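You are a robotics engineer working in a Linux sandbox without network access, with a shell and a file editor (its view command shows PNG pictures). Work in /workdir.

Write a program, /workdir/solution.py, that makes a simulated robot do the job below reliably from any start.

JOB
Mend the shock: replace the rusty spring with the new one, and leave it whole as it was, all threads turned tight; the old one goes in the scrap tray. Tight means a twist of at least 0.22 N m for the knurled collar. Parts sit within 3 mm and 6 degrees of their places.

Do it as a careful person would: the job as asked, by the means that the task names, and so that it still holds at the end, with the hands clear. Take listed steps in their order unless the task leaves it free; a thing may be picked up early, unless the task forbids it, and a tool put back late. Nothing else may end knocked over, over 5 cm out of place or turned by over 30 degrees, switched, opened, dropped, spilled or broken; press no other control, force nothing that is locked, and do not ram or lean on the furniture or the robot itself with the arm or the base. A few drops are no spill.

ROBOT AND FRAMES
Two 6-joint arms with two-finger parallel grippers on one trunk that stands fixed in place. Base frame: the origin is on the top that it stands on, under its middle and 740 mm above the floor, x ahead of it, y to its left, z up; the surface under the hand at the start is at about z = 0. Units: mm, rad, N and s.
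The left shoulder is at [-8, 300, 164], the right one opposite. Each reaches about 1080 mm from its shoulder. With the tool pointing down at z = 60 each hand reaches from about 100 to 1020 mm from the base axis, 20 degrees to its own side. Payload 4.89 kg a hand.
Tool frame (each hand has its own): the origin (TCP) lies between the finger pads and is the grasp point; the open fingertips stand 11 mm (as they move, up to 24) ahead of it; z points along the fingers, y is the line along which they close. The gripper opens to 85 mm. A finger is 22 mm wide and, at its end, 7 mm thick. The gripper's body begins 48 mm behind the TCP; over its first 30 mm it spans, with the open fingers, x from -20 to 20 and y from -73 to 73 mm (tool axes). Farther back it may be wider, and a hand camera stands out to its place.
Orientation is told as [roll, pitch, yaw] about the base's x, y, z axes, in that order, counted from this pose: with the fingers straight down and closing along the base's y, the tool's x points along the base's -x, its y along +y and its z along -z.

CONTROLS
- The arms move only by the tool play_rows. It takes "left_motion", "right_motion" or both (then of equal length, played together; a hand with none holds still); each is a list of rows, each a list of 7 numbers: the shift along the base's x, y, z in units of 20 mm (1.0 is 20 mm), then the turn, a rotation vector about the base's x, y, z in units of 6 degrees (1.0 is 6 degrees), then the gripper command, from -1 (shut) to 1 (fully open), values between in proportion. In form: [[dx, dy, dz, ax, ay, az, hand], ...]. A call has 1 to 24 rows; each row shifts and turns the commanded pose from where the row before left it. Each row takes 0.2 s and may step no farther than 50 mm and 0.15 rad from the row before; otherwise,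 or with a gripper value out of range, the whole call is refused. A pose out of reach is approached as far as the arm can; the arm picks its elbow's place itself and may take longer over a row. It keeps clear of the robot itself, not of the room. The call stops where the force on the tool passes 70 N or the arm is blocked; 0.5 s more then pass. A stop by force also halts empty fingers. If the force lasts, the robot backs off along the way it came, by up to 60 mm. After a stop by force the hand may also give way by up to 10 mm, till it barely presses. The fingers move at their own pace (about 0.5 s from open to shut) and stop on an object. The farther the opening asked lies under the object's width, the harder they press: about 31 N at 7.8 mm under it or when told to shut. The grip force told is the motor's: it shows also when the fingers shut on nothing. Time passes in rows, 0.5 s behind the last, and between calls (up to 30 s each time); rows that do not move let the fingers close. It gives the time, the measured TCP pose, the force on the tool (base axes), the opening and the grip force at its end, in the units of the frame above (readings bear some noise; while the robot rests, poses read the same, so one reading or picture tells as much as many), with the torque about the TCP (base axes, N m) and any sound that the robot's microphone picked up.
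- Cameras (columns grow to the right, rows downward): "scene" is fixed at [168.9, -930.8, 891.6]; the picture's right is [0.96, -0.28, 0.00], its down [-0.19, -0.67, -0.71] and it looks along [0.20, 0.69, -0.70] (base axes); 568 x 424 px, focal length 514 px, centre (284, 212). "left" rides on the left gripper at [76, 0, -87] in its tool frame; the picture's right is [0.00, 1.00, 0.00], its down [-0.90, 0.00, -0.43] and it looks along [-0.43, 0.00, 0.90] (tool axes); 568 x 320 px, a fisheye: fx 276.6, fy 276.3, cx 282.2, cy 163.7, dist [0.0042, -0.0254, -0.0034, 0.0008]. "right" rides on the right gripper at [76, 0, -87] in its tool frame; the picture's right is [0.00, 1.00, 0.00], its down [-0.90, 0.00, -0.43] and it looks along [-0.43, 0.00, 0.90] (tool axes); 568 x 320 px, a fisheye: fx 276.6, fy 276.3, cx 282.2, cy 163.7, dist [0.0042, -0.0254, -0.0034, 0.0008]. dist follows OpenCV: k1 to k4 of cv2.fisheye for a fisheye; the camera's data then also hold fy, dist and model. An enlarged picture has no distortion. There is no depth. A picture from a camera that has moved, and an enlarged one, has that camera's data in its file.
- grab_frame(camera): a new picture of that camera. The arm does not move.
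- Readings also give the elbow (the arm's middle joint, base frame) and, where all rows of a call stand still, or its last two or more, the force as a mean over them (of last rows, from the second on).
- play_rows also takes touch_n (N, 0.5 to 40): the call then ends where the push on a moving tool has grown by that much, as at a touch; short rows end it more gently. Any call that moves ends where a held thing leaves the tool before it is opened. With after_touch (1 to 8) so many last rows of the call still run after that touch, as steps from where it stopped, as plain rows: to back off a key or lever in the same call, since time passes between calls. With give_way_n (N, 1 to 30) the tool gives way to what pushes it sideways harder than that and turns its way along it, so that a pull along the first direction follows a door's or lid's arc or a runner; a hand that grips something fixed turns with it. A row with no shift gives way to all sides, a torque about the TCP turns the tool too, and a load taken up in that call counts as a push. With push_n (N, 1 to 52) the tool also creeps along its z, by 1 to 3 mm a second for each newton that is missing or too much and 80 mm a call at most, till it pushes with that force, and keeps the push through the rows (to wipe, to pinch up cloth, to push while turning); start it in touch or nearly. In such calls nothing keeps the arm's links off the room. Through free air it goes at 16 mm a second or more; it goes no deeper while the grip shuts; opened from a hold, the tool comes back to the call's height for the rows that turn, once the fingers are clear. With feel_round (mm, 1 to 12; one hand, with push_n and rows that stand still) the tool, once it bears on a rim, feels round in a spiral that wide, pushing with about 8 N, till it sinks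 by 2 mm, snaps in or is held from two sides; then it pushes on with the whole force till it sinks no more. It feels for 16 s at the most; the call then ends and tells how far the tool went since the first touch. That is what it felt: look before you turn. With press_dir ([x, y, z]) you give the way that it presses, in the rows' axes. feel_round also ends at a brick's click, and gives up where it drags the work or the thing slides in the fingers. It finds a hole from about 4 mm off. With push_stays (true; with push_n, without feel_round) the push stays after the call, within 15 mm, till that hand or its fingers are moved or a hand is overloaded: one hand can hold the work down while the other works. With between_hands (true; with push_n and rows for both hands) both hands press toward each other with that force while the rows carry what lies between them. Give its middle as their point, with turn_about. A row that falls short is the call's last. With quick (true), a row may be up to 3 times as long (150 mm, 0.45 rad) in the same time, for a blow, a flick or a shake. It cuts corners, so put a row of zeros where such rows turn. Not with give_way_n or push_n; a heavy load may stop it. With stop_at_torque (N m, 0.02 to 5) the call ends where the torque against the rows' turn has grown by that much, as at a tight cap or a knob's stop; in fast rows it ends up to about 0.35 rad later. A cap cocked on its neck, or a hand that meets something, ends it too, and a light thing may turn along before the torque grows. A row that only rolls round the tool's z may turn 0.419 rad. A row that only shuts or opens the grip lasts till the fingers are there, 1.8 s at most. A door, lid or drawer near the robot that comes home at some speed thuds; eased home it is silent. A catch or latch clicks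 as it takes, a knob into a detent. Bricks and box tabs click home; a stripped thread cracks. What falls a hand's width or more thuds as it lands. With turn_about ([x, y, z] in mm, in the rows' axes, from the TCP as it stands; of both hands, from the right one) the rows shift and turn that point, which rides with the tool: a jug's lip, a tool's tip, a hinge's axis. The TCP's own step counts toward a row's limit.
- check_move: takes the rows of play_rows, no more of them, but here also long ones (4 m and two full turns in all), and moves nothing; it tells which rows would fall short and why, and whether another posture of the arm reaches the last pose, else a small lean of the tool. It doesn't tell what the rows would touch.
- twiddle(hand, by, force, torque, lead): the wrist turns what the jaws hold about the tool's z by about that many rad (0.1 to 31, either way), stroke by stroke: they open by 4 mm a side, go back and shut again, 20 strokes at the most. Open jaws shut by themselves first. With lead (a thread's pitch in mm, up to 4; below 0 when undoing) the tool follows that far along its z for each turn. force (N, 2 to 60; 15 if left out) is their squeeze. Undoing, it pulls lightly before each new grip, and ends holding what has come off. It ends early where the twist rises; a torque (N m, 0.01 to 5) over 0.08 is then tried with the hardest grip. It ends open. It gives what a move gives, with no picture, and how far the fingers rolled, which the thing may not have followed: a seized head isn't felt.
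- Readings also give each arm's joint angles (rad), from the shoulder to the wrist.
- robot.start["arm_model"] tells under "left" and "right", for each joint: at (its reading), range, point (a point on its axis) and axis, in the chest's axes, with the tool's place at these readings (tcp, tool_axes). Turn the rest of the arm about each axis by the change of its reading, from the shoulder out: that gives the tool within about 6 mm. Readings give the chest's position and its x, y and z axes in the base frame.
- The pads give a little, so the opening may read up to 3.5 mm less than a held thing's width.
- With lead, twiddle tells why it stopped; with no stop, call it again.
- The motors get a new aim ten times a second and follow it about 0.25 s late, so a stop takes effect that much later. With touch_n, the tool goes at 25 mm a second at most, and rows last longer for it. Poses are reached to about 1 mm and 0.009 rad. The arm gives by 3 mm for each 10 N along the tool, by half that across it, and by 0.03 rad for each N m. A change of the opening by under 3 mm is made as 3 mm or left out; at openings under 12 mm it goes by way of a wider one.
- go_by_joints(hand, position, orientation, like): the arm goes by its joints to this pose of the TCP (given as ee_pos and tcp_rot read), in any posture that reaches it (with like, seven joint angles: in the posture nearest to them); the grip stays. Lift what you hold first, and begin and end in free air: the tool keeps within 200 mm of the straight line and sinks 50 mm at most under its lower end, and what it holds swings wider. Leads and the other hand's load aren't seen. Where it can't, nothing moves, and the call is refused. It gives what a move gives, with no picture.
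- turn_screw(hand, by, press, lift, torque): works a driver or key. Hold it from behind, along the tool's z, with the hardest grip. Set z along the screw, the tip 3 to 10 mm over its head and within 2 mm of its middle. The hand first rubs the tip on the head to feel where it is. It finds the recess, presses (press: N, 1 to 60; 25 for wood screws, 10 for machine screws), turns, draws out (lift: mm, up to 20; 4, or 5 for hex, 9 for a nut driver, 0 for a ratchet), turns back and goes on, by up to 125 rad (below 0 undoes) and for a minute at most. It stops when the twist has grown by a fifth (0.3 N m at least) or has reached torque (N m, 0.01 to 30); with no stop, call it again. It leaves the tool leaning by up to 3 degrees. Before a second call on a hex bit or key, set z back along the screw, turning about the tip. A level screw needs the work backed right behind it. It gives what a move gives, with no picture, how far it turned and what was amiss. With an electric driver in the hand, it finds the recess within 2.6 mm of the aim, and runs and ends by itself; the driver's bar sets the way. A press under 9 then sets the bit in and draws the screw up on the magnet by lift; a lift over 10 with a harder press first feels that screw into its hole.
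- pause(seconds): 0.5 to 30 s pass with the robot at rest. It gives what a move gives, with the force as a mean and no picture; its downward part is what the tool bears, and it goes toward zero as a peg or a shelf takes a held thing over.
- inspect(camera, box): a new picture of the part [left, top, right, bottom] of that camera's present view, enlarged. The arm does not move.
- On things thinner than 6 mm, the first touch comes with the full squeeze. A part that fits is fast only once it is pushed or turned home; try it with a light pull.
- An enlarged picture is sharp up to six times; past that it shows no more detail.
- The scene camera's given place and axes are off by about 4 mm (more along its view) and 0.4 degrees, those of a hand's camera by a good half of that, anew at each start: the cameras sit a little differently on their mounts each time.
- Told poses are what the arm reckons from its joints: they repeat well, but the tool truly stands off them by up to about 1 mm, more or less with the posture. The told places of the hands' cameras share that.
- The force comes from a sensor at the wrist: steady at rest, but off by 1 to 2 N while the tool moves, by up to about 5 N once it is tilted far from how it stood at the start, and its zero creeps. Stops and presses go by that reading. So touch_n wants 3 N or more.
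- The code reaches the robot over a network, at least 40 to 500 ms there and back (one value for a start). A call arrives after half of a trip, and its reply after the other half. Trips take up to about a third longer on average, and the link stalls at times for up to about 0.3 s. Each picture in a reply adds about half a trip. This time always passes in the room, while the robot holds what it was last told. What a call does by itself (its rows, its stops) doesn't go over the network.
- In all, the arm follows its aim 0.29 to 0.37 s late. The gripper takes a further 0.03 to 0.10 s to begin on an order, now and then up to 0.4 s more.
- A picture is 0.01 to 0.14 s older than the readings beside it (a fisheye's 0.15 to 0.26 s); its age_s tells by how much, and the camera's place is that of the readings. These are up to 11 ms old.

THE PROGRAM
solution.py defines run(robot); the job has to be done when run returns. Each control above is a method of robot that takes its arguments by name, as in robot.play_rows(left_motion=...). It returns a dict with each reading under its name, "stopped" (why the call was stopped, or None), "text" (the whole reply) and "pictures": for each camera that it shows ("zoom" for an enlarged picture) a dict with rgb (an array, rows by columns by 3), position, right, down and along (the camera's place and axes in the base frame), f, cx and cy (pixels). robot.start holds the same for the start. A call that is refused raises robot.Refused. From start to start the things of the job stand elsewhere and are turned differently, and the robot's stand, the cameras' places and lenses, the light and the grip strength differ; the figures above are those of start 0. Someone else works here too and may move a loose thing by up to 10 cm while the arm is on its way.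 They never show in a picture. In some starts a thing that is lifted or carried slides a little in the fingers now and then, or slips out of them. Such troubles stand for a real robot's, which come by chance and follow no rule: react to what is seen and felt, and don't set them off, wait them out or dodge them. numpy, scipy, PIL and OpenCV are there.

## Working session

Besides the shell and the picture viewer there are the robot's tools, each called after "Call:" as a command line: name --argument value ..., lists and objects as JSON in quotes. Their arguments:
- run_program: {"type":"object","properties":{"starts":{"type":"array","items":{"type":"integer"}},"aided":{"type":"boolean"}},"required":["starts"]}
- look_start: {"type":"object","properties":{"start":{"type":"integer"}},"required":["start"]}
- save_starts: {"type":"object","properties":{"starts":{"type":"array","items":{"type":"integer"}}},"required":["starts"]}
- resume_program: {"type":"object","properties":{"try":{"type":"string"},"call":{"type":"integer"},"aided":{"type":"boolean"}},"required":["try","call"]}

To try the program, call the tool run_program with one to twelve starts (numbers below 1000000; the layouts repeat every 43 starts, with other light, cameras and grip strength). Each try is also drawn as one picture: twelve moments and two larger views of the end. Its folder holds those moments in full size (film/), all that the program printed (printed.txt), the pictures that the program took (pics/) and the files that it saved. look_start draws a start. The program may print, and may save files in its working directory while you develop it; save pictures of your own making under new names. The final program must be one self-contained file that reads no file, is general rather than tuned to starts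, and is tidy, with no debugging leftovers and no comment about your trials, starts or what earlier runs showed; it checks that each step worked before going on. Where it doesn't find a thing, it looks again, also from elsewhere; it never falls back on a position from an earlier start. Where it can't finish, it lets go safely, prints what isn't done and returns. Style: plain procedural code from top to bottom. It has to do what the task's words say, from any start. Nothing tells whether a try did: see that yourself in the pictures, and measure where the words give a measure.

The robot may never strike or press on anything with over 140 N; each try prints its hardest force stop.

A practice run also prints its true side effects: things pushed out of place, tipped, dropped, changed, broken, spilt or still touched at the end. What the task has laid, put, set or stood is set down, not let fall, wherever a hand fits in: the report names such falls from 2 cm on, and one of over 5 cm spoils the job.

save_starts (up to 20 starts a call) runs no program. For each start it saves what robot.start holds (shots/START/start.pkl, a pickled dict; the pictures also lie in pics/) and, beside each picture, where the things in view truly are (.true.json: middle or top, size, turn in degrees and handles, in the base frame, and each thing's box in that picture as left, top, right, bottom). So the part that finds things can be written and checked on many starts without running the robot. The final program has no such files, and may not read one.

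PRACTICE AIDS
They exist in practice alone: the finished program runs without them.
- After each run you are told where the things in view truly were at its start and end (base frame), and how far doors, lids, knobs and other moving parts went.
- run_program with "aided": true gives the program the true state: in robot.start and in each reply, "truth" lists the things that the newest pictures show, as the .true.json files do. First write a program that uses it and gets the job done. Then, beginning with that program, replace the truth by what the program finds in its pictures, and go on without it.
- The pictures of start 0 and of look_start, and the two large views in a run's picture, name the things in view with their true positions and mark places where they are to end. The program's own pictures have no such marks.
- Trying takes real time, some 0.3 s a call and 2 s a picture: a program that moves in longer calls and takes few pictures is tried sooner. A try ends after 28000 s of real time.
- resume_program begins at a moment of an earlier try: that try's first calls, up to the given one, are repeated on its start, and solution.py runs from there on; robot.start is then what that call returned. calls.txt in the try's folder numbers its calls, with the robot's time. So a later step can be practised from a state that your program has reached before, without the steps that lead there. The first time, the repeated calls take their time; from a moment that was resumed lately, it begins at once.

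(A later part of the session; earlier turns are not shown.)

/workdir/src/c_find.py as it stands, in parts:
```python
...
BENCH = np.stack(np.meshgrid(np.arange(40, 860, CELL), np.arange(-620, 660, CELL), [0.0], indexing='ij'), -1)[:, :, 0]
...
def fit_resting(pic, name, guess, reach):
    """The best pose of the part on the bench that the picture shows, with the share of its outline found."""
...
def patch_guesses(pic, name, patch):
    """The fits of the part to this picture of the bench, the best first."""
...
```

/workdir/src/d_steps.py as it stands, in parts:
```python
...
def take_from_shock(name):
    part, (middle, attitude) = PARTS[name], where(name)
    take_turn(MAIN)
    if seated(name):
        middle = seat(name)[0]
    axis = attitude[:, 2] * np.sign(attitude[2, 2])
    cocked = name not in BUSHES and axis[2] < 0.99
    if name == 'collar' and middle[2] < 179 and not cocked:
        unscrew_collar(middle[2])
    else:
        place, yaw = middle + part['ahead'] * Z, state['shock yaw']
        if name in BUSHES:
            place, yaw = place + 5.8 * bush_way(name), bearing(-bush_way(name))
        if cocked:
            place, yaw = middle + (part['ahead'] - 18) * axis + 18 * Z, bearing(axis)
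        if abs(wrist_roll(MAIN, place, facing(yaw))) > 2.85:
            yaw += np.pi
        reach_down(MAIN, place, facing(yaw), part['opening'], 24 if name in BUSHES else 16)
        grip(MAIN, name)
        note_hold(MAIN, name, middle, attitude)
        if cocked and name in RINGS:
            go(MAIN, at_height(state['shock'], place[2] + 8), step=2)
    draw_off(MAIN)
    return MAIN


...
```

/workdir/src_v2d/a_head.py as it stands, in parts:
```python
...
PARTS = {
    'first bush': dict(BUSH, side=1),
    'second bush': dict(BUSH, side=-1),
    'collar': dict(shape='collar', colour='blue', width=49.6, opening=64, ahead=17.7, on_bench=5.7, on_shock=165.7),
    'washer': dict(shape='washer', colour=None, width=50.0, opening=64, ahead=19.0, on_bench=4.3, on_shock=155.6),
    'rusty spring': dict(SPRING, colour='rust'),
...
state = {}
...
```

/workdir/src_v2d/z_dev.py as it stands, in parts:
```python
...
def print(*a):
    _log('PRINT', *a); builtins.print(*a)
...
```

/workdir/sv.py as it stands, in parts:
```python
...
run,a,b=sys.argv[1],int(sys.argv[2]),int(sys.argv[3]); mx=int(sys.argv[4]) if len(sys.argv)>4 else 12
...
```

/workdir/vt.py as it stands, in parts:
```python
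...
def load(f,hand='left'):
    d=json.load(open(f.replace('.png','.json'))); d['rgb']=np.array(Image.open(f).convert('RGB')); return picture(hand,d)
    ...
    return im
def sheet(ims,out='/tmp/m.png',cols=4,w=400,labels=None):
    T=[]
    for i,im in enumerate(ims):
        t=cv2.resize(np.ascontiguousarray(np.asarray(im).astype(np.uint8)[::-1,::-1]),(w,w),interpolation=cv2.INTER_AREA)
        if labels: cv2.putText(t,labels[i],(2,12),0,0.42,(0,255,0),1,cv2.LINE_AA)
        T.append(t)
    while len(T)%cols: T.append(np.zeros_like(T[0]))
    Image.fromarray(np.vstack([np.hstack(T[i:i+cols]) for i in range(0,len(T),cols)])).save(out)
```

View /workdir/runs/046_start209/film.png

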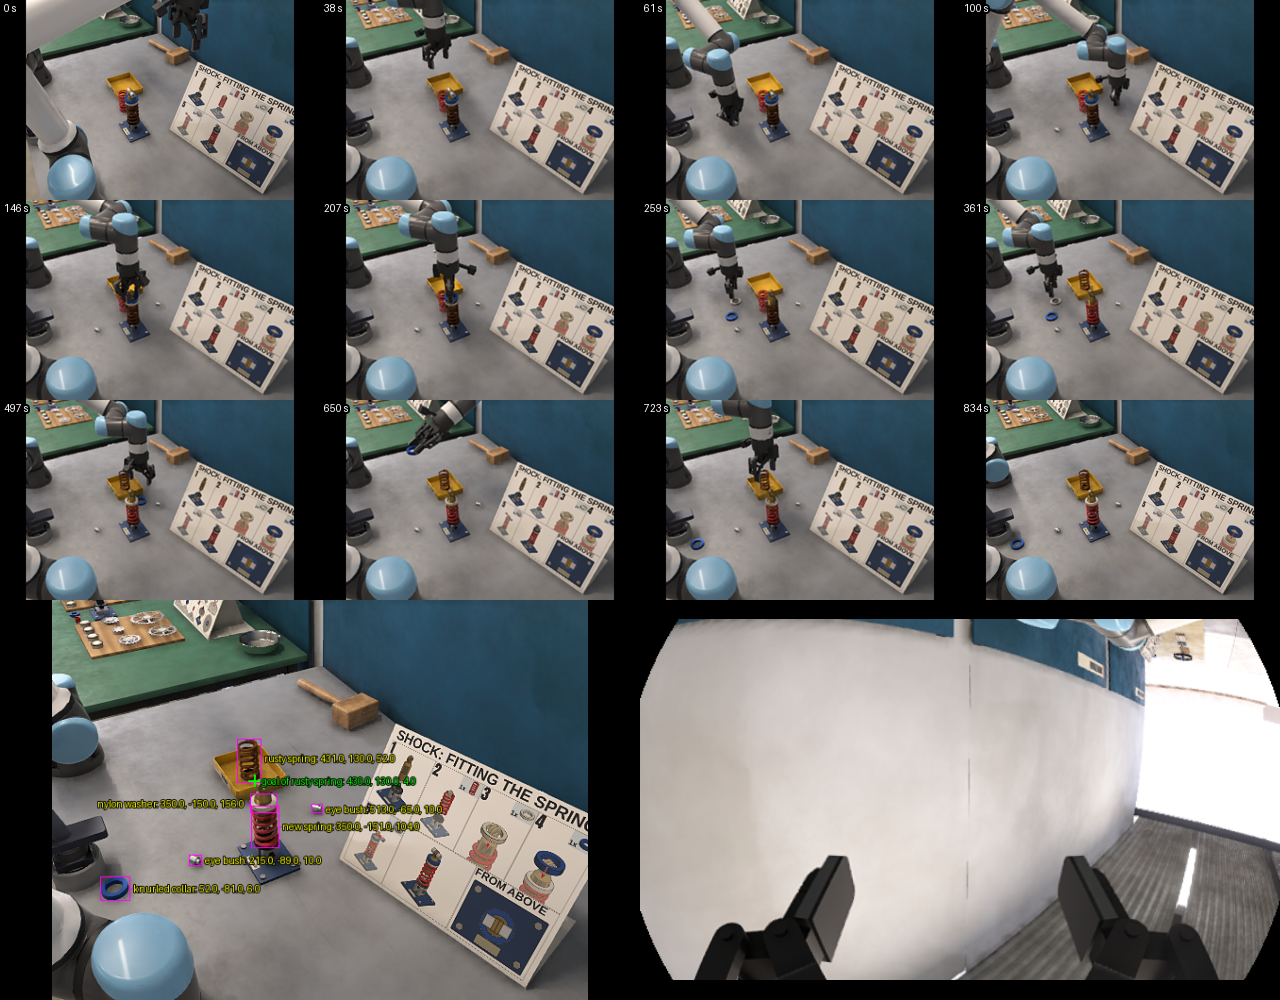

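```bash
cd /workdir && grep -n -B9 -A2 "slipped" runs/046_start209/log.txt | cut -c1-260; echo; grep -n -B6 -A2 "slipped" runs/046_start208/log.txt runs/046_start205/log.txt | cut -c1-290
```

```text
294-  #237 406.8 l [218.9, 7.4, 86.3] [0.002, 0.001, -0.784] F [-0.2, -0.3, -0.3] Tz -0.02 w 64.0 0.0 
295-  #238 407.7 l [218.3, 7.3, 61.2] [0.002, 0.001, -0.784] F [-0.5, -0.2, -0.1] Tz 0.0 w 64.0 0.0 
296-  #239 412.5 l [218.2, 7.5, 23.8] [0.002, 0.001, -0.784] F [-0.6, -0.5, 0.1] Tz 0.02 w 64.0 0.3 
297-  #240 413.5 l [218.2, 7.6, 23.7] [0.002, 0.001, -0.784] F [-0.4, -0.5, 0.3] Tz 0.02 w 64.0 0.0 
298-  #241 415.3 l [218.2, 7.6, 23.8] [0.0, 0.0, -0.784] F [-0.3, -0.2, -0.1] Tz 0.0 w 48.5 33.3 
299-  #242 416.6 l [218.7, 7.4, 35.5] [0.0, 0.001, -0.784] F [-0.2, -0.5, -0.8] Tz -0.01 w 48.5 33.4 
300-  #243 418.2 l [218.1, 7.6, 80.2] [0.0, 0.0, -0.784] F [0.4, -0.6, -1.1] Tz -0.01 w 48.5 33.6 
301-  #244 420.0 l [218.4, 8.2, 254.4] [0.0, 0.001, -0.784] F [-0.3, -0.7, -0.3] Tz -0.01 w 48.5 34.3 
302-  #245 424.0 l [335.5, -133.4, 254.4] [0.002, -0.004, 1.543] F [-0.5, -0.4, -0.5] Tz 0.0 w 0.0 27.1 heard: thud | stopped in row 18 (left hand): the held thing left the tool; the commanded pose is now the measured one
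303:PRINT Trying to screw the collar tight: the collar slipped out of the fingers.
304-  #246 425.0 l [335.5, -133.7, 255.3] [0.002, -0.004, 1.543] F [-0.5, -0.3, -0.5] Tz -0.01 w 0.0 27.4 
305-  #247 426.8 l [335.5, -133.8, 255.1] [0.007, 0.0, -0.007] F [-0.5, -0.2, -0.3] Tz -0.01 w 84.7 0.1 
--
493-  #392 680.3 l [272.6, -21.7, 62.4] [-0.005, -0.002, -0.786] F [-0.4, -0.6, -0.1] Tz -0.01 w 64.4 0.0 
494-  #393 685.1 l [273.0, -21.8, 24.2] [-0.005, -0.003, -0.786] F [-0.4, -0.3, 0.0] Tz 0.0 w 64.4 0.0 
495-  #394 686.0 l [273.0, -21.8, 24.2] [-0.005, -0.002, -0.786] F [-0.1, -0.4, 0.1] Tz 0.01 w 64.4 0.0 
496-  #395 687.0 l [272.2, -21.4, 24.0] [-0.005, -0.003, -0.786] F [0.0, -0.5, 0.3] Tz 0.01 w 64.4 0.0 
497-  #396 688.8 l [272.2, -21.4, 23.6] [-0.001, -0.002, -0.785] F [-0.8, -0.7, 0.1] Tz 0.01 w 48.5 33.3 
498-  #397 690.1 l [272.7, -21.6, 35.2] [-0.001, -0.002, -0.785] F [-0.4, -1.0, -0.2] Tz -0.01 w 48.5 33.3 
499-  #398 691.7 l [272.0, -20.9, 81.4] [-0.001, -0.002, -0.785] F [-0.7, -1.2, -0.6] Tz -0.02 w 48.5 33.7 
500-  #399 693.5 l [271.9, -20.5, 255.1] [-0.001, -0.002, -0.785] F [-0.1, -0.6, -0.9] Tz -0.02 w 48.5 33.4 
501-  #400 696.6 l [322.6, -106.7, 254.7] [0.002, 0.0, 0.927] F [-0.3, -1.0, -0.9] Tz -0.01 w 0.0 27.3 heard: thud | stopped in row 13 (left hand): the held thing left the tool; the commanded pose is now the measured one
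502:PRINT Trying to screw the collar tight: the collar slipped out of the fingers.
503-  #401 697.6 l [322.5, -106.6, 254.8] [0.0, 0.0, 0.923] F [-0.4, -0.9, -0.6] Tz -0.01 w 0.0 27.1 
504-  #402 699.8 l [349.1, -150.0, 255.2] [0.0, 0.005, -0.009] F [-1.1, -1.0, -0.2] Tz -0.01 w 85.1 0.1 

runs/046_start208/log.txt-135-  #113 205.0 l [351.3, -50.4, 193.0] [-0.001, 0.0, 2.812] F [0.4, -0.6, -0.4] Tz 0.0 w 64.7 0.0 
runs/046_start208/log.txt-136-  #114 205.9 l [351.3, -50.4, 193.1] [-0.002, 0.0, 2.815] F [0.4, -0.5, -0.2] Tz 0.01 w 64.7 0.0 
runs/046_start208/log.txt-137-  #115 207.7 l [351.3, -50.4, 193.4] [0.0, 0.0, 2.815] F [0.8, -0.1, 0.1] Tz -0.02 w 48.8 28.6 
runs/046_start208/log.txt-138-  #116 211.3 l [350.8, -50.8, 194.4] [0.004, 0.006, 1.931] F [-2.5, -2.0, 0.2] Tz -0.01 w 48.8 28.2 
runs/046_start208/log.txt-139-  #117 212.4 l [351.1, -49.8, 198.7] [0.0, 0.004, 1.927] F [-0.3, 0.0, -0.2] Tz -0.03 w 48.8 28.1 
runs/046_start208/log.txt-140-  #118 214.4 l [350.1, -50.4, 210.6] [0.007, 0.0, 1.925] F [-0.9, -0.3, -0.2] Tz 0.31 w 24.1 28.4 stopped in row 3 (left hand): the held thing left the tool; the commanded pose is now the measured one
runs/046_start208/log.txt:141:PRINT Trying to take off the collar: the collar slipped out of the fingers.
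runs/046_start208/log.txt-142-  #119 215.6 l [350.1, -50.4, 210.5] [0.007, 0.0, 1.925] F [-0.3, 0.4, 0.3] Tz -0.03 w 40.8 0.1 
runs/046_start208/log.txt-143-  #120 216.9 l [349.9, -50.1, 255.2] [0.007, 0.0, 1.925] F [-0.5, -0.1, -0.5] Tz -0.02 w 40.8 0.0 
--
runs/046_start205/log.txt-216-  #173 337.1 l [486.0, -153.5, 105.8] [0.003, -0.003, -1.047] F [-0.3, -0.9, 1.4] Tz 0.02 w 68.4 0.0 
runs/046_start205/log.txt-217-  #174 338.3 l [486.0, -153.5, 105.9] [0.003, -0.003, -1.047] F [0.1, -1.3, 1.4] Tz 0.02 w 68.4 0.1 
runs/046_start205/log.txt-218-  #175 340.5 l [485.7, -153.6, 106.1] [0.003, -0.003, -1.047] F [-0.8, -1.2, 1.1] Tz 0.01 w 48.1 30.6 
runs/046_start205/log.txt-219-  #176 342.0 l [485.5, -153.3, 117.2] [0.005, -0.003, -1.045] F [-0.3, -1.2, -2.5] Tz -0.01 w 48.1 30.5 
runs/046_start205/log.txt-220-  #177 343.6 l [485.8, -153.6, 162.5] [0.005, -0.003, -1.045] F [0.3, 0.0, -2.0] Tz -0.01 w 48.1 30.5 
runs/046_start205/log.txt-221-  #178 345.6 l [485.5, -153.7, 344.7] [0.0, -0.004, -1.046] F [-0.5, -0.6, 0.3] Tz -0.01 w 0.0 23.7 heard: thud | stopped in row 5 (left hand): the held thing left the tool; the commanded pose is now the measured one
runs/046_start205/log.txt:222:PRINT Trying to fit the new spring: the new spring slipped out of the fingers.
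runs/046_start205/log.txt-223-  #179 346.7 l [485.6, -153.6, 344.6] [0.0, -0.002, -1.046] F [-0.5, -0.4, 0.1] Tz -0.01 w 0.0 24.2 
runs/046_start205/log.txt-224-  #180 350.1 l [439.5, 300.1, 450.0] [-0.005, 0.301, 0.0] F [-1.0, -1.0, -0.2] Tz -0.04 w 0.0 24.3 
```

```bash
cd /workdir && for f in runs/0[2-4]*/log.txt; do grep -H -B1 "slipped" $f | grep -v PRINT | grep '#' | cut -c1-250; done | sed 's/runs.//; s/.log.txt//' | tail -80
```

```text
025_start12-  #276 455.8 l [312.4, -187.6, 344.6] [0.0, -0.003, -0.785] F [1.2, 1.0, -1.6] Tz -0.04 w 18.8 4.1 heard: thud | stopped in row 5 (left hand): the held thing left the tool; the commanded pose is now the measured one
025_start14-  #44 60.0 l [263.5, 99.4, 254.4] [0.004, 0.004, -1.576] F [-0.7, -1.3, 0.5] Tz 0.01 w 0.0 17.9 
025_start14-  #143 247.2 l [251.2, 51.2, 255.5] [0.0, 0.002, 1.925] F [0.1, -0.8, -0.1] Tz 0.0 w 0.0 16.0 
025_start14-  #265 446.3 l [435.6, 235.3, 254.7] [0.0, 0.002, 0.785] F [0.5, -0.4, -0.3] Tz 0.01 w 0.0 17.7 
025_start2-  #44 59.2 l [259.9, 91.6, 254.6] [0.0, 0.0, -1.567] F [0.3, 0.2, -0.1] Tz -0.04 w 0.0 21.3 
025_start2-  #79 123.2 l [252.3, 125.3, 255.1] [-0.002, -0.004, 1.571] F [0.0, -0.4, 0.1] Tz -0.01 w 0.0 21.3 
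025_start3-  #61 111.4 l [364.8, -50.5, 255.3] [-0.002, -0.004, 1.566] F [-0.3, -0.1, -0.1] Tz 0.0 w 0.0 30.6 
025_start3-  #130 269.2 l [305.3, -36.0, 255.0] [0.002, -0.002, 1.782] F [-0.3, 0.0, -0.2] Tz 0.0 w 0.0 28.7 
025_start7-  #62 109.8 l [240.1, 50.7, 254.2] [0.003, -0.002, 1.566] F [0.6, -0.3, 0.3] Tz -0.03 w 0.0 21.9 
025_start7-  #147 297.2 l [347.8, -43.0, 255.2] [0.002, -0.005, -0.007] F [0.2, -0.4, 0.1] Tz -0.03 w 0.0 20.8 
025_start7-  #775 2629.2 l [364.8, -276.1, 106.0] [0.0, 0.001, -1.567] F [1.3, 0.5, 0.2] Tz 0.03 w 0.0 24.3 
025_start7-  #1041 3344.9 l [367.5, -11.0, 254.3] [-0.002, -0.003, -0.524] F [1.5, 0.9, -0.5] Tz 0.01 w 0.0 23.6 
026_start0-  #152 278.0 l [378.7, -46.9, 345.0] [0.002, 0.006, -0.147] F [-0.5, -0.7, -0.1] Tz 0.0 w 0.0 25.4 
026_start0-  #226 392.4 l [248.4, -207.7, 308.7] [0.002, 0.002, -1.833] F [0.0, 0.3, 0.4] Tz -0.01 w 0.0 25.1 
026_start11-  #151 276.8 l [378.5, 256.8, 345.4] [0.003, 0.0, 0.162] F [0.0, -0.2, 0.2] Tz -0.02 w 0.0 35.8 
026_start11-  #217 373.3 l [349.8, 151.0, 322.8] [0.0, -0.001, -0.932] F [-0.4, 0.1, 0.0] Tz 0.01 w 0.0 35.4 
026_start13-  #151 291.0 l [404.9, 55.6, 345.0] [0.0, 0.0, -0.298] F [0.2, -0.7, 0.2] Tz -0.03 w 0.0 19.8 
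026_start15-  #160 279.1 l [373.9, 278.2, 148.1] [-0.005, -0.007, -0.002] F [-0.6, -0.2, 0.0] Tz -0.01 w 0.0 24.4 
026_start15-  #194 327.1 l [151.5, -61.5, 345.1] [-0.004, 0.005, -1.306] F [-0.5, -0.5, 0.1] Tz -0.01 w 0.0 23.9 
026_start16-  #153 314.8 l [419.9, 90.9, 344.6] [-0.002, -0.002, -0.337] F [-0.5, -0.5, 0.3] Tz -0.01 w 0.0 17.8 
026_start16-  #296 597.3 l [349.8, -151.7, 322.8] [0.002, -0.003, -2.758] F [0.4, -0.5, 1.7] Tz 0.01 w 0.0 20.3 
026_start17-  #156 290.5 l [427.9, 229.4, 344.3] [0.004, 0.0, -0.258] F [0.3, 0.8, 0.2] Tz -0.01 w 0.0 18.0 
026_start17-  #192 346.9 l [384.4, -68.7, 345.0] [0.004, -0.002, 1.101] F [0.9, 0.4, -0.5] Tz 0.01 w 0.0 17.1 
026_start5-  #154 339.1 l [378.6, 54.8, 345.5] [-0.002, 0.002, -0.057] F [0.1, 0.2, -0.4] Tz 0.0 w 0.0 34.7 
026_start5-  #239 512.5 l [379.0, -71.6, 345.2] [-0.002, -0.002, -1.269] F [-0.2, 0.3, 0.2] Tz 0.0 w 0.0 34.5 
026_start9-  #155 286.6 l [409.8, 260.3, 345.1] [-0.003, -0.002, 0.095] F [0.2, 0.6, -0.4] Tz 0.0 w 0.0 29.6 
026_start9-  #281 480.6 l [214.6, -19.4, 36.5] [0.0, -0.002, -1.047] F [-0.2, 0.3, -0.1] Tz -0.01 w 12.7 3.7 stopped in row 3 (left hand): the held thing left the tool; the commanded pose is now the measured one
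027_start16-  #152 314.5 l [429.8, 126.0, 344.7] [-0.004, -0.004, -0.389] F [0.4, -0.7, -0.2] Tz -0.01 w 0.0 17.8 
027_start16-  #203 407.8 l [349.9, -150.2, 345.1] [0.0, -0.002, -2.752] F [0.2, 0.3, 0.3] Tz 0.01 w 0.0 19.7 
027_start17-  #154 287.9 l [430.3, 231.8, 345.8] [0.002, 0.002, -0.14] F [-0.7, -0.5, -0.5] Tz -0.01 w 0.0 18.3 
027_start17-  #206 376.8 l [349.7, -50.0, 345.3] [0.007, 0.002, 1.377] F [0.3, -0.4, -0.3] Tz 0.0 w 0.0 15.9 
027_start18-  #155 262.1 l [427.9, 276.1, 345.0] [0.0, -0.009, -0.028] F [0.1, -0.1, -0.5] Tz 0.0 w 0.0 27.0 
027_start19-  #151 283.5 l [428.7, 129.8, 345.1] [0.002, 0.0, -0.378] F [-1.1, -0.8, -0.9] Tz 0.0 w 0.0 21.4 
027_start20-  #115 217.2 l [350.3, -50.1, 256.4] [0.0, 0.005, 1.929] F [-0.2, 0.6, -0.5] Tz -0.01 w 7.7 4.3 stopped in row 4 (left hand): the held thing left the tool; the commanded pose is now the measured one
027_start20-  #171 315.5 l [429.8, 228.1, 345.2] [0.005, 0.003, -0.152] F [-0.2, 0.2, 0.3] Tz 0.01 w 0.0 27.1 
027_start20-  #264 472.8 l [427.9, -183.1, 345.2] [0.002, 0.0, -0.264] F [-0.3, 0.6, 0.0] Tz 0.01 w 0.0 27.3 heard: thud | stopped in row 5 (left hand): the held thing left the tool; the commanded pose is now the measured one
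027_start22-  #155 301.1 l [432.1, 128.0, 345.3] [0.0, -0.003, -0.377] F [-0.3, -0.7, -0.1] Tz 0.0 w 0.0 30.0 
029_start16-  #156 319.4 l [431.8, 126.6, 345.1] [0.0, 0.0, -0.379] F [0.0, -0.8, 0.3] Tz 0.0 w 0.0 19.3 
029_start16-  #194 385.6 l [346.1, -151.3, 345.2] [0.002, 0.002, 3.073] F [-0.9, -0.2, 0.6] Tz 0.0 w 0.0 17.9 
029_start17-  #153 289.7 l [429.7, 231.8, 345.0] [0.007, 0.004, -0.141] F [0.2, 0.1, -0.1] Tz 0.02 w 0.0 17.8 
029_start17-  #250 446.6 l [348.9, -49.6, 344.6] [-0.002, -0.002, 0.386] F [0.2, 0.0, 0.2] Tz 0.0 w 0.0 17.6 
029_start18-  #155 266.4 l [426.8, 276.4, 345.2] [0.002, -0.002, -0.028] F [-0.1, -0.5, -0.7] Tz 0.0 w 0.0 23.9 
029_start18-  #196 320.9 l [350.1, -0.6, 345.0] [0.002, -0.002, 1.223] F [0.1, 0.1, -0.5] Tz 0.0 w 0.0 27.0 
029_start19-  #152 286.9 l [428.1, 130.2, 344.8] [-0.002, -0.004, -0.375] F [-0.2, 0.4, -0.5] Tz 0.0 w 0.0 19.5 
029_start19-  #191 347.9 l [348.3, -149.0, 344.4] [0.0, -0.003, 1.529] F [-1.1, 0.3, -0.3] Tz 0.0 w 0.0 20.2 
029_start20-  #153 291.0 l [430.2, 228.0, 344.7] [0.002, -0.005, -0.153] F [-0.6, 0.3, 0.3] Tz -0.02 w 0.0 27.6 
029_start20-  #192 358.4 l [350.2, -50.7, 345.1] [-0.002, 0.002, 1.639] F [-0.4, 0.0, -0.4] Tz 0.0 w 0.0 27.4 
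029_start20-  #270 499.2 l [230.4, -182.6, 345.1] [-0.003, 0.55, -2.622] F [1.2, 0.8, 0.1] Tz 0.05 w 0.0 12.2 heard: thud | stopped in row 7 (left hand): the held thing left the tool; the commanded pose is now the measured one
029_start20-  #350 655.9 l [296.6, -190.5, 163.1] [0.0, 0.0, -0.522] F [0.2, 0.2, 0.2] Tz 0.02 w 22.1 3.5 stopped in row 3 (left hand): the held thing left the tool; the commanded pose is now the measured one
029_start22-  #155 302.2 l [432.8, 127.4, 345.1] [0.0, -0.004, -0.38] F [-0.9, -0.6, 0.3] Tz 0.02 w 0.0 30.4 
029_start22-  #221 411.2 l [350.0, -149.4, 344.8] [0.002, 0.003, 0.82] F [-0.3, -0.1, 0.1] Tz 0.01 w 0.0 34.1 
031_start20-  #40 1159.2 l [411.0, 217.0, 315.9] [0.004, 0.552, -1.571] F [3.5, 0.6, 1.9] Tz 0.31 w 0.0 26.7 heard: thud | stopped in row 7 (left hand): the held thing left the tool; the commanded pose is now the measured one
037_start20-  #29 627.3 r [282.3, -192.8, 148.3] [0.004, 0.0, 0.265] F [-0.9, 0.2, 0.1] Tz 0.03 w 0.0 26.6 heard: thud | stopped in row 9 (right hand): the held thing left the tool; the commanded pose is now the measured one
037_start20-  #91 736.4 l [280.6, -186.7, 278.6] [0.0, 0.003, -1.046] F [0.1, 0.5, 0.4] Tz 0.03 w 0.0 27.7 stopped in row 4 (left hand): the held thing left the tool; the commanded pose is now the measured one
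040_start16-  #158 324.1 l [417.6, 126.2, 394.7] [0.002, -0.002, -0.38] F [0.1, -0.1, 0.0] Tz -0.02 w 0.0 18.6 
040_start16-  #198 392.5 l [363.8, -147.9, 371.2] [0.0, -0.001, -2.789] F [0.2, -0.4, 0.0] Tz -0.02 w 0.0 20.0 
040_start20-  #152 286.4 l [349.5, -50.4, 233.9] [0.002, 0.0, -0.005] F [-0.3, 0.8, 0.1] Tz -0.01 w 0.0 26.5 stopped in row 5 (left hand): the held thing left the tool; the commanded pose is now the measured one
040_start20-  #174 318.4 l [418.1, 228.1, 395.1] [0.0, -0.002, -0.152] F [-0.2, 0.5, -0.2] Tz 0.0 w 0.0 27.4 
040_start20-  #245 436.9 l [359.2, -46.0, 288.9] [-0.002, -0.003, -0.005] F [-0.2, 0.3, 0.1] Tz 0.02 w 0.0 27.3 
040_start3-  #471 993.0 l [248.8, -27.8, 286.6] [0.002, 0.002, -1.567] F [0.4, 0.2, -0.7] Tz -0.02 w 0.0 31.9 
040_start5-  #252 526.1 l [358.2, -55.9, 288.4] [-0.003, 0.0, 1.934] F [0.2, 0.1, -0.5] Tz -0.02 w 0.0 34.4 
040_start6-  #219 444.7 l [348.5, 164.5, 289.2] [-0.003, -0.003, -0.004] F [0.8, -0.2, 0.3] Tz 0.0 w 0.0 23.0 
040_start6-  #316 626.3 l [349.2, 150.6, 288.7] [0.004, 0.002, 2.297] F [0.8, -0.7, 0.8] Tz 0.0 w 0.0 23.3 
040_start7-  #42 70.2 l [478.7, 23.8, 344.9] [0.002, 0.023, -0.522] F [0.1, -0.6, 0.5] Tz 0.01 w 0.0 23.1 heard: thud | stopped in row 8 (left hand): the held thing left the tool; the commanded pose is now the measured one
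040_start7-  #199 397.4 l [351.3, -40.5, 381.8] [-0.001, 0.004, 1.787] F [0.4, -0.4, 0.0] Tz -0.03 w 0.0 23.5 
043_start1-  #46 68.2 l [425.0, 41.6, 109.4] [-0.002, 0.002, 0.005] F [-0.2, -0.1, -0.3] Tz -0.02 w 0.0 25.2 
043_start10-  #48 79.8 l [384.3, 162.7, 111.3] [0.002, 0.0, 1.051] F [0.4, 1.7, -0.3] Tz -0.02 w 0.0 25.1 
043_start16-  #155 318.4 l [419.8, 126.0, 395.1] [0.007, 0.002, -0.386] F [-0.2, -0.1, 0.2] Tz -0.02 w 0.0 18.1 
043_start16-  #287 556.0 l [349.8, -150.7, 289.0] [-0.004, 0.0, -0.012] F [-0.2, -0.5, -0.1] Tz -0.01 w 0.0 19.9 
043_start2-  #49 68.4 l [448.4, 236.0, 111.0] [0.002, -0.003, 0.789] F [-0.5, 0.2, 0.1] Tz -0.03 w 0.0 19.7 
043_start20-  #157 293.1 l [418.2, 227.9, 395.5] [0.002, 0.0, -0.15] F [-0.1, 0.3, -0.5] Tz -0.01 w 0.0 27.6 
043_start20-  #195 353.0 l [348.8, -51.2, 371.9] [0.0, 0.005, 1.605] F [-0.4, -0.1, -0.2] Tz 0.01 w 0.0 24.6 
043_start4-  #48 71.4 l [412.4, 130.3, 110.5] [-0.002, 0.002, 1.571] F [0.4, -0.1, -1.0] Tz 0.0 w 0.0 24.5 
043_start8-  #47 69.4 l [440.1, 47.0, 111.0] [0.003, 0.002, -1.568] F [0.4, -0.3, -0.3] Tz 0.0 w 0.0 25.6 
043_start9-  #50 73.9 l [426.5, 267.7, 111.4] [0.0, 0.0, 0.0] F [0.6, 0.3, -1.4] Tz -0.01 w 0.0 30.8 
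044_start111-  #186 335.5 l [288.2, -264.8, 345.3] [0.0, 0.0, -1.045] F [-0.6, 0.0, 0.3] Tz -0.01 w 0.0 19.3 heard: thud | stopped in row 5 (left hand): the held thing left the tool; the commanded pose is now the measured one
046_start205-  #178 345.6 l [485.5, -153.7, 344.7] [0.0, -0.004, -1.046] F [-0.5, -0.6, 0.3] Tz -0.01 w 0.0 23.7 heard: thud | stopped in row 5 (left hand): the held thing left the tool; the commanded pose is now the measured one
046_start208-  #118 214.4 l [350.1, -50.4, 210.6] [0.007, 0.0, 1.925] F [-0.9, -0.3, -0.2] Tz 0.31 w 24.1 28.4 stopped in row 3 (left hand): the held thing left the tool; the commanded pose is now the measured one
046_start209-  #245 424.0 l [335.5, -133.4, 254.4] [0.002, -0.004, 1.543] F [-0.5, -0.4, -0.5] Tz 0.0 w 0.0 27.1 heard: thud | stopped in row 18 (left hand): the held thing left the tool; the commanded pose is now the measured one
046_start209-  #400 696.6 l [322.6, -106.7, 254.7] [0.002, 0.0, 0.927] F [-0.3, -1.0, -0.9] Tz -0.01 w 0.0 27.3 heard: thud | stopped in row 13 (left hand): the held thing left the tool; the commanded pose is now the measured one
```

```bash
cd /workdir && cat sv.py; python3 - <<'E'
import json,glob,numpy as np
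for f in sorted(glob.glob('runs/045_start206/pics/*_zoom.json')):
    n=int(f.split('/')[-1][:3])
    if n<340: continue
    j=json.load(open(f))
    p=np.array(j['position']);a=np.array(j['along'])
    t=(10-p[2])/a[2]
    print(n,np.round(p),np.round(a,2),'hits',np.round(p+t*a)[:2], round(j['f']))
E
```

```text
# sv.py RUN FROM TO [max] : sheet of recorded views
exec(open('vt.py').read())
run,a,b=sys.argv[1],int(sys.argv[2]),int(sys.argv[3]); mx=int(sys.argv[4]) if len(sys.argv)>4 else 12
ims=[];labs=[]
for f in sorted(glob.glob(run+'/view_*.pkl')):
    n=int(f[-8:-4])
    if a<=n<=b:
        r=rec(f); ims.append(r['pic']['rgb']); labs.append(f[-8:-4]+' '+r['caller'])
sheet(ims[:mx],cols=4,w=380,labels=labs)
349 [175. -52. 342.] [ 0.43  0.   -0.9 ] hits [333. -52.] 986
353 [295.  89. 212.] [ 0.37 -0.22 -0.9 ] hits [378.  41.] 1163
356 [288.  91. 168.] [ 0.37 -0.23 -0.9 ] hits [353.  52.] 1931
368 [250.  57. 344.] [ 0.   -0.43 -0.9 ] hits [ 250. -102.] 1329
379 [250.  37. 342.] [-0.   -0.43 -0.9 ] hits [ 250. -121.] 1673
382 [152. 148. 212.] [ 0.21 -0.37 -0.9 ] hits [199.  64.] 1163
386 [133. 139. 168.] [ 0.3 -0.3 -0.9] hits [186.  86.] 1931
397 [153. 147. 212.] [ 0.21 -0.37 -0.9 ] hits [201.  64.] 1163
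400 [144.  82. 431.] [ 0.43 -0.   -0.9 ] hits [345.  81.] 714
403 [248. 103. 211.] [ 0.37  0.21 -0.9 ] hits [331. 150.] 1487
408 [149. -21. 326.] [ 0.38 -0.22 -0.9 ] hits [281. -97.] 1840
411 [144. -88. 431.] [ 0.43 -0.   -0.9 ] hits [344. -88.] 714
414 [177.  23. 327.] [ 0.22 -0.37 -0.9 ] hits [ 253. -108.] 1840
418 [382.  72. 212.] [-0.22 -0.38 -0.9 ] hits [333. -12.] 1483
422 [284.  81. 432.] [ 0.43  0.01 -0.9 ] hits [485.  84.] 723
425 [192. 252. 212.] [ 0.37 -0.21 -0.9 ] hits [276. 204.] 1487
429 [191. 202. 432.] [ 0.43  0.   -0.9 ] hits [393. 202.] 695
431 [285. -89. 432.] [ 0.43  0.   -0.9 ] hits [486. -88.] 723
434 [284. 252. 432.] [ 0.43 -0.   -0.9 ] hits [486. 251.] 723
436 [455.  81. 432.] [ 0.43  0.   -0.9 ] hits [655.  82.] 723
439 [332. 208. 212.] [ 0.37 -0.21 -0.9 ] hits [416. 160.] 1487
441 [332. 228. 212.] [ 0.37 -0.21 -0.9 ] hits [415. 180.] 1485
444 [ 144. -258.  432.] [ 0.43 -0.   -0.9 ] hits [ 343. -258.] 714
447 [284. 424. 432.] [ 0.43 -0.   -0.9 ] hits [485. 423.] 732
450 [197. 321. 212.] [ 0.37 -0.21 -0.9 ] hits [280. 273.] 1483
453 [455. -89. 432.] [ 0.43  0.   -0.9 ] hits [658. -88.] 723
456 [532. 161. 151.] [ 0.4  -0.7  -0.58] hits [629.  -9.] 1483
461 [581. 173. 150.] [ 0.4  -0.7  -0.58] hits [678.   3.] 1483
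463 [563. 168. 151.] [ 0.41 -0.7  -0.58] hits [661.  -1.] 1483
466 [455. 251. 432.] [ 0.43 -0.   -0.9 ] hits [654. 250.] 723
469 [332. 205. 212.] [ 0.37  0.21 -0.9 ] hits [415. 253.] 1485
473 [332. 201. 212.] [ 0.37 -0.21 -0.9 ] hits [415. 154.] 1485
476 [ 286. -259.  433.] [ 0.43  0.   -0.9 ] hits [ 488. -259.] 723
479 [285. 420. 432.] [ 0.43  0.   -0.9 ] hits [487. 420.] 723
482 [187. 278. 213.] [ 0.43  0.   -0.9 ] hits [283. 279.] 1483
485 [ 419. -207.  432.] [ 0.43  0.   -0.9 ] hits [ 619. -206.] 754
487 [456. 420. 432.] [ 0.43  0.   -0.9 ] hits [658. 421.] 723
489 [626.  80. 432.] [ 0.43  0.   -0.9 ] hits [827.  82.] 723
492 [ 126. -330.  432.] [ 0.43  0.   -0.9 ] hits [ 327. -328.] 679
495 [189. 638. 432.] [ 0.43  0.   -0.9 ] hits [390. 638.] 696
498 [257. 647. 212.] [-0.    0.43 -0.9 ] hits [257. 743.] 1487
502 [201. 629. 212.] [-0.    0.43 -0.9 ] hits [201. 726.] 1487
506 [172. 629. 212.] [-0.    0.43 -0.9 ] hits [172. 726.] 1487
510 [581. -54. 431.] [ 0.43  0.01 -0.9 ] hits [781. -51.] 768
513 [561. 164. 151.] [-0.   -0.81 -0.58] hits [561. -32.] 1483
516 [625. 251. 432.] [ 0.43  0.   -0.9 ] hits [827. 252.] 723
518 [ 238. -298.  432.] [ 0.43  0.   -0.9 ] hits [ 440. -297.] 732
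521 [285. 592. 433.] [ 0.43  0.   -0.9 ] hits [486. 592.] 723
523 [ 353. -247.  432.] [ 0.43  0.   -0.9 ] hits [ 554. -246.] 760
525 [ 506. -135.  432.] [ 0.43  0.   -0.9 ] hits [ 708. -135.] 837
527 [624. 421. 432.] [ 0.43  0.   -0.9 ] hits [826. 421.] 723
529 [454. 590. 432.] [ 0.43  0.   -0.9 ] hits [657. 591.] 723
533 [ 103. -333.  432.] [ 0.43  0.   -0.9 ] hits [ 303. -332.] 542
535 [ 199. -312.  432.] [ 0.43  0.   -0.9 ] hits [ 400. -312.] 653
541 [ 366. -595.  150.] [ 0.7   0.41 -0.58] hits [ 533. -498.] 1483
547 [ 443. -190.  434.] [ 0.43  0.   -0.9 ] hits [ 642. -189.] 799
550 [626. 589. 433.] [ 0.43  0.   -0.9 ] hits [827. 590.] 723
552 [ 304. -272.  433.] [ 0.43  0.   -0.9 ] hits [ 506. -271.] 692
554 [ 389. -226.  433.] [ 0.43  0.   -0.9 ] hits [ 591. -225.] 702
561 [152. 146. 212.] [ 0.23 -0.36 -0.91] hits [203.  67.] 1163
565 [222.   7. 432.] [-0.01  0.42 -0.91] hits [215. 204.] 721
569 [356.  77. 150.] [-0.39 -0.71 -0.59] hits [264. -90.] 1487
574 [ 270. -230.  150.] [-0.02  0.81 -0.59] hits [266. -38.] 1587
578 [228. 105. 212.] [ 0.22 -0.36 -0.91] hits [278.  26.] 1483
583 [306. 108. 212.] [-0.2  -0.37 -0.91] hits [262.  25.] 1547
588 [231. 107. 211.] [ 0.22 -0.36 -0.91] hits [281.  28.] 1163
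592 [184. 100. 144.] [ 0.56 -0.37 -0.74] hits [285.  34.] 1820
604 [184. 103. 145.] [ 0.56 -0.38 -0.74] hits [286.  34.] 1339
615 [295.  90. 212.] [ 0.37 -0.21 -0.9 ] hits [378.  42.] 1164
618 [290.  92. 168.] [ 0.37 -0.22 -0.9 ] hits [355.  54.] 1931
629 [ 251. -160.  343.] [-0.01  0.43 -0.9 ] hits [248.  -1.] 1329
642 [ 251. -141.  342.] [-0.01  0.43 -0.9 ] hits [248.  16.] 1670
654 [257. 229. 252.] [ 0.43  0.   -0.9 ] hits [372. 230.] 788
```

```bash
cd /workdir && cat > ps.py <<'E'
# ps.py RUN n1 n2 ... : sheet of the run's pictures
import sys,glob,cv2,numpy as np
run=sys.argv[1]; ims=[]
for n in sys.argv[2:]:
    f=glob.glob('%s/pics/%03d_*.png'%(run,int(n)))[0]
    im=cv2.imread(f); s=400/max(im.shape[:2]); im=cv2.resize(im,None,fx=s,fy=s,interpolation=cv2.INTER_AREA)
    t=np.zeros((400,400,3),np.uint8); t[:im.shape[0],:im.shape[1]]=im
    cv2.putText(t,n,(5,20),0,0.7,(0,255,255),2); ims.append(t)
while len(ims)%4: ims.append(np.zeros((400,400,3),np.uint8))
cv2.imwrite('/tmp/m.png',np.vstack([np.hstack(ims[i:i+4]) for i in range(0,len(ims),4)]))
E
python3 ps.py runs/045_start206 382 386 397 400 408 411 414 561 565 569 574 578
```

```text
(no output)
```

View /tmp/m.png

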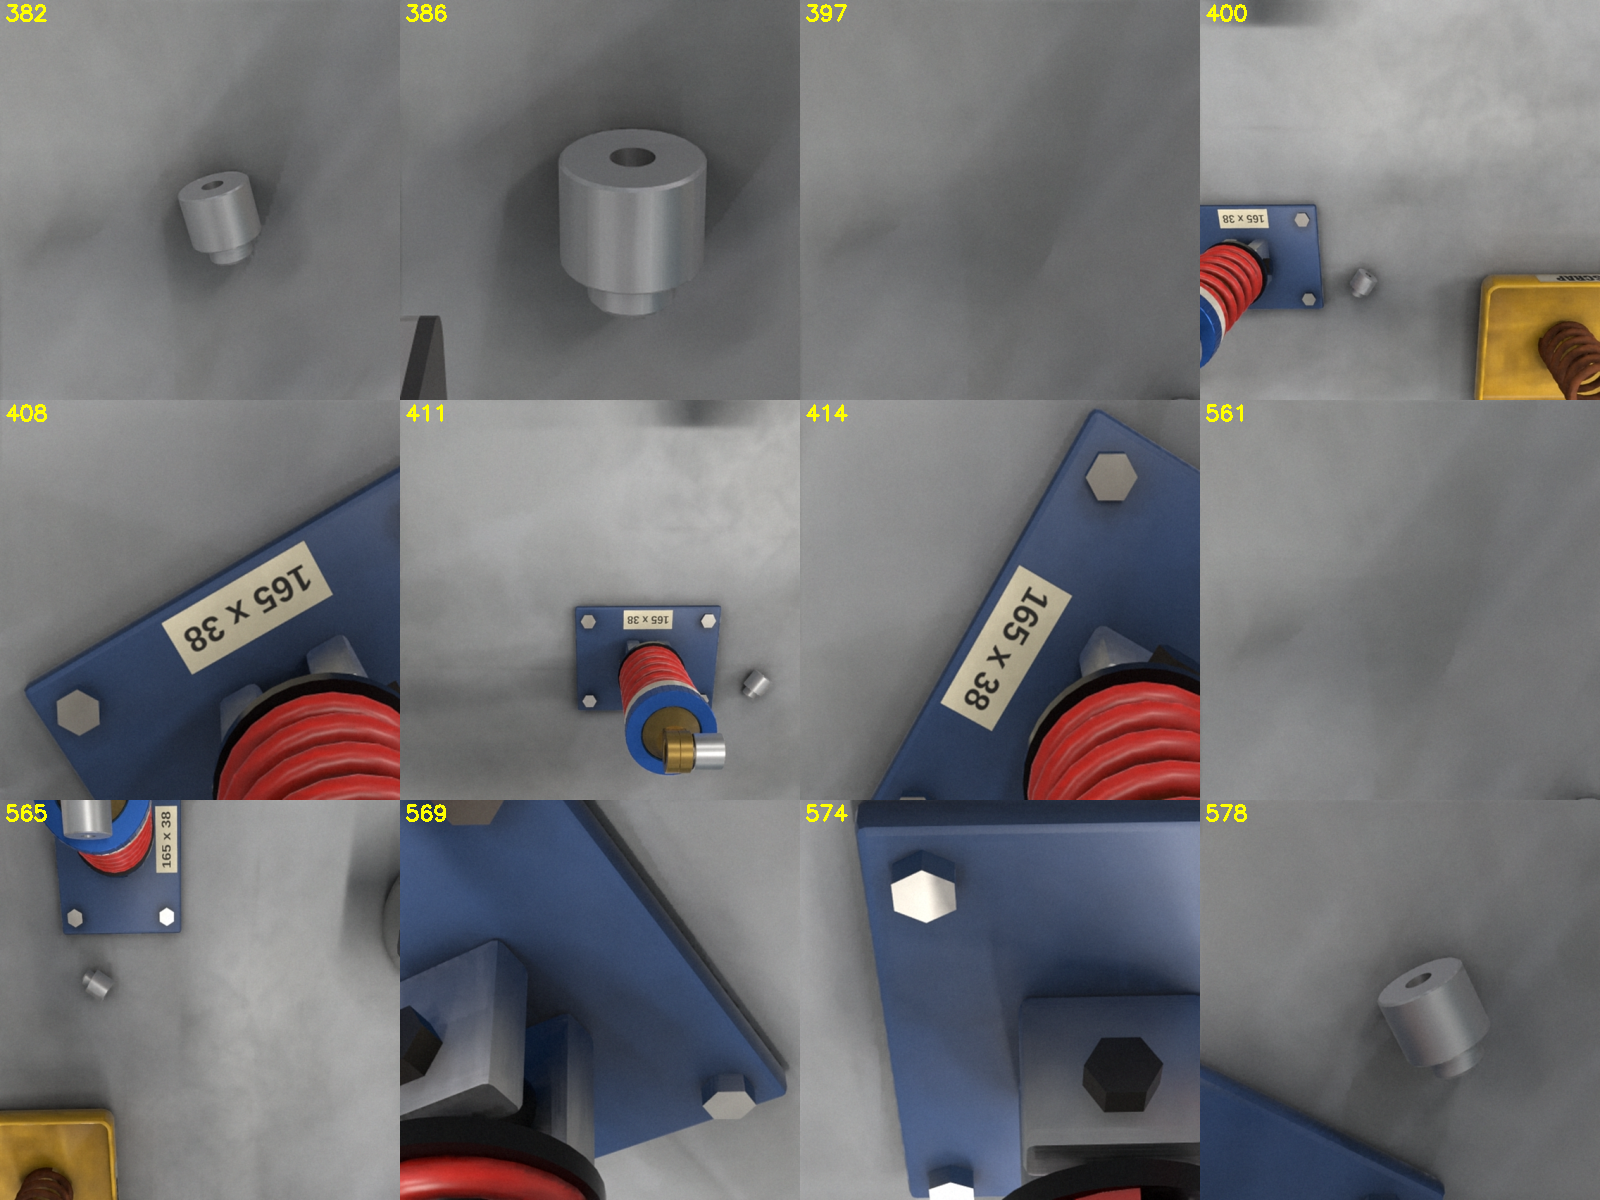

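```bash
cd /workdir && cat vt.py | cut -c1-220; python3 - <<'E'
import glob
calls=[l.split() for l in open('runs/045_start206/calls.txt')]
pc=[c for c in calls if c[3] in('inspect','grab_frame')]
ps=sorted(set(int(f.split('/')[-1][:3]) for f in glob.glob('runs/045_start206/pics/*.png')))[1:]
print(len(pc),len(ps))
for c,p in zip(pc,ps):
    if 530<p<580: print(c,p)
E
```

```text
import pickle, glob, sys
exec(open('src/a_head.py').read()+open('src/b_vision.py').read()+open('src/c_find.py').read()+open('src/d_steps.py').read())
import json
from PIL import Image
state['mount']={'left':np.zeros(3),'right':np.zeros(3)}
def load(f,hand='left'):
    d=json.load(open(f.replace('.png','.json'))); d['rgb']=np.array(Image.open(f).convert('RGB')); return picture(hand,d)
def rec(f):
    r=pickle.load(open(f,'rb')); r['pic']['rgb']=cv2.imdecode(r['pic']['rgb'],1).astype(np.float32); r['file']=f; return r
def draw(pic,shape,place,turn,im=None,col=(0,255,0)):
    im=pic['rgb'].astype(np.uint8).copy() if im is None else im
    for u in outline(pic,shape,place,turn)[1]: cv2.circle(im,(int(u[0]*8),int(u[1]*8)),8,col,-1,cv2.LINE_AA,3)
    return im
def sheet(ims,out='/tmp/m.png',cols=4,w=400,labels=None):
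    T=[]
    for i,im in enumerate(ims):
        t=cv2.resize(np.ascontiguousarray(np.asarray(im).astype(np.uint8)[::-1,::-1]),(w,w),interpolation=cv2.INTER_AREA)
        if labels: cv2.putText(t,labels[i],(2,12),0,0.42,(0,255,0),1,cv2.LINE_AA)
        T.append(t)
    while len(T)%cols: T.append(np.zeros_like(T[0]))
    Image.fromarray(np.vstack([np.hstack(T[i:i+cols]) for i in range(0,len(T),cols)])).save(out)
105 105
['477', '1023.8', 's', 'inspect'] 533
['479', '1033.4', 's', 'inspect'] 535
['485', '1056.4', 's', 'inspect'] 541
['491', '1074.0', 's', 'inspect'] 547
['493', '1090.1', 's', 'inspect'] 550
['495', '1105.7', 's', 'inspect'] 552
['497', '1119.3', 's', 'inspect'] 554
['504', '1142.7', 's', 'inspect'] 561
['507', '1149.1', 's', 'inspect'] 565
['511', '1167.9', 's', 'inspect'] 569
['516', '1179.9', 's', 'inspect'] 574
['520', '1190.1', 's', 'inspect'] 578
```

```bash
cd /workdir && cat > solution.py <<'E'
def run(robot):
    print(robot.start['text'])
    for c in ('scene','left','right'):
        robot.grab_frame(camera=c)
E
cat > /tmp/t1.py <<'E'
exec(open('vt.py').read())
import time
state.update({'shock':np.array([250.,-50,195]),'shock yaw':0.0,'lies':dict.fromkeys(PARTS),'open':np.full(BENCH.shape[:2],500.)})
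state['tray']=(np.array([330.,230,0]),np.array([330.,230,0])+np.array([[64,79,0],[-64,79,0],[-64,-79,0],[64,-79,0.]]))
for n,patch in ((400,[205,70]),(411,[205,-100]),(565,[205,70])):
    pic=load('runs/045_start206/pics/%03d_zoom.png'%n)
    f=fit_resting(pic,'second bush',np.array([272.,35,0]),7)
    print(n,'direct',f[0].round(1),f[1][:,2].round(2),f[2])
    g=fit_resting(pic,'second bush',np.array([272.,35,0]),25)
    print(n,'direct',g[0].round(1),g[1][:,2].round(2),g[2])
    print([(x[0].round(),round(x[2],2)) for x in patch_guesses(pic,'second bush',np.array(patch+[0.]))])
E
python3 /tmp/t1.py
```

```text
400 direct [274.1  40.3   9.6] [0.27 0.95 0.16] 0.39786470368900395
400 direct [271.9  49.2   9.3] [ 0.82 -0.57  0.  ] 0.6400649858884686
[(array([271.,  46.,   9.]), 0.51)]
411 direct [268.3  42.3   9.3] [0.66 0.75 0.  ] 0.4160373767112245
411 direct [278.4  60.5  10.9] [-0.53 -0.78 -0.33] 0.49689431343665513
[(array([216., -39.,  17.]), 0.61), (array([213.,  -1.,  17.]), 0.52), (array([341.,  10.,   8.]), 0.52)]
565 direct [265.6  38.9   9.3] [-0.81  0.58  0.  ] 0.30002361292056173
565 direct [264.2  46.1   9.3] [ 0.82 -0.57  0.  ] 0.5716999300470578
[(array([276., -63.,  15.]), 0.59), (array([264.,  46.,   9.]), 0.57), (array([262., -62.,  21.]), 0.54)]
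```

Call:
resume_program --try "045_start206" --call 498

```text
start 206: the program ran to its end; ended at 1133 s after 3 calls; force stops 0; side effects: none; picture: runs/047_start206/film.png
truly, at the start (base frame, mm): new spring middle [198.0, -162.0, 48.0], turned 110.0 degrees; nylon washer middle [250.0, -50.0, 155.0], turned -90.0 degrees; knurled collar middle [250.0, -50.0, 166.0], turned -90.0 degrees; eye bush middle [250.0, -39.0, 195.0], turned 90.0 degrees; eye bush middle [250.0, -61.0, 195.0], turned 90.0 degrees; rusty spring middle [250.0, -50.0, 104.0], turned -90.0 degrees; shock scrap top [330.0, 230.0, 4.0], turned -90.0 degrees; leaflet middle [536.0, -226.0, 133.0], turned -94.0 degrees
truly, at the end (base frame, mm): rusty spring middle [331.0, 231.0, 52.0], turned -106.0 degrees; shock scrap top [330.0, 230.0, 4.0], turned -90.0 degrees; leaflet middle [536.0, -226.0, 133.0], turned -94.0 degrees
t: 1133.0
left_ee_pos: [607.6, -189.5, 346.1]
left_tcp_rot: [0.0, -0.499, -0.522]
left_wrist_force: [0.2, -3.0, 1.2]
left_wrist_torque: [0.43, 0.09, 0.23]
left_grip_width: 84.9
left_finger_force: 0.1
left_joint angles: [0.7, 0.538, 0.0, 1.079, 2.11, 1.655, 0.155]
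left_elbow: [222.0, 275.0, 529.1]
right_ee_pos: [220.0, -70.9, 959.4]
right_tcp_rot: [-0.025, -1.398, 0.806]
right_wrist_force: [1.3, 1.9, 0.0]
right_wrist_torque: [-0.06, 0.07, -0.03]
right_grip_width: 85.1
right_finger_force: 0.1
right_joint angles: [0.791, -0.262, 0.0, 0.841, 1.976, 1.578, -0.003]
right_elbow: [-22.0, -492.9, 575.1]
left joints allow a turn about the tool's z of: [3.142, -2.793]
chest position: [-0.0, 0.0, 163.9]
chest axes: [[1.0, 0.0, 0.0], [0.0, 1.0, 0.0], [0.0, 0.0, 1.0]]
```

```bash
cd /workdir && ls runs/047_start206/pics; python3 - <<'E'
import cv2,glob,numpy as np
fs=sorted(glob.glob('runs/047_start206/pics/*.png'))
ims=[cv2.resize(cv2.imread(f),(760,int(760*cv2.imread(f).shape[0]/cv2.imread(f).shape[1]))) for f in fs if 'right' not in f][-2:]
h=max(i.shape[0] for i in ims)
cv2.imwrite('/tmp/m.png',np.hstack([np.pad(i,((0,h-i.shape[0]),(0,0),(0,0))) for i in ims]))
E
```

```text
557_scene.json
557_scene.png
558_left.json
558_left.png
559_right.json
559_right.png
```

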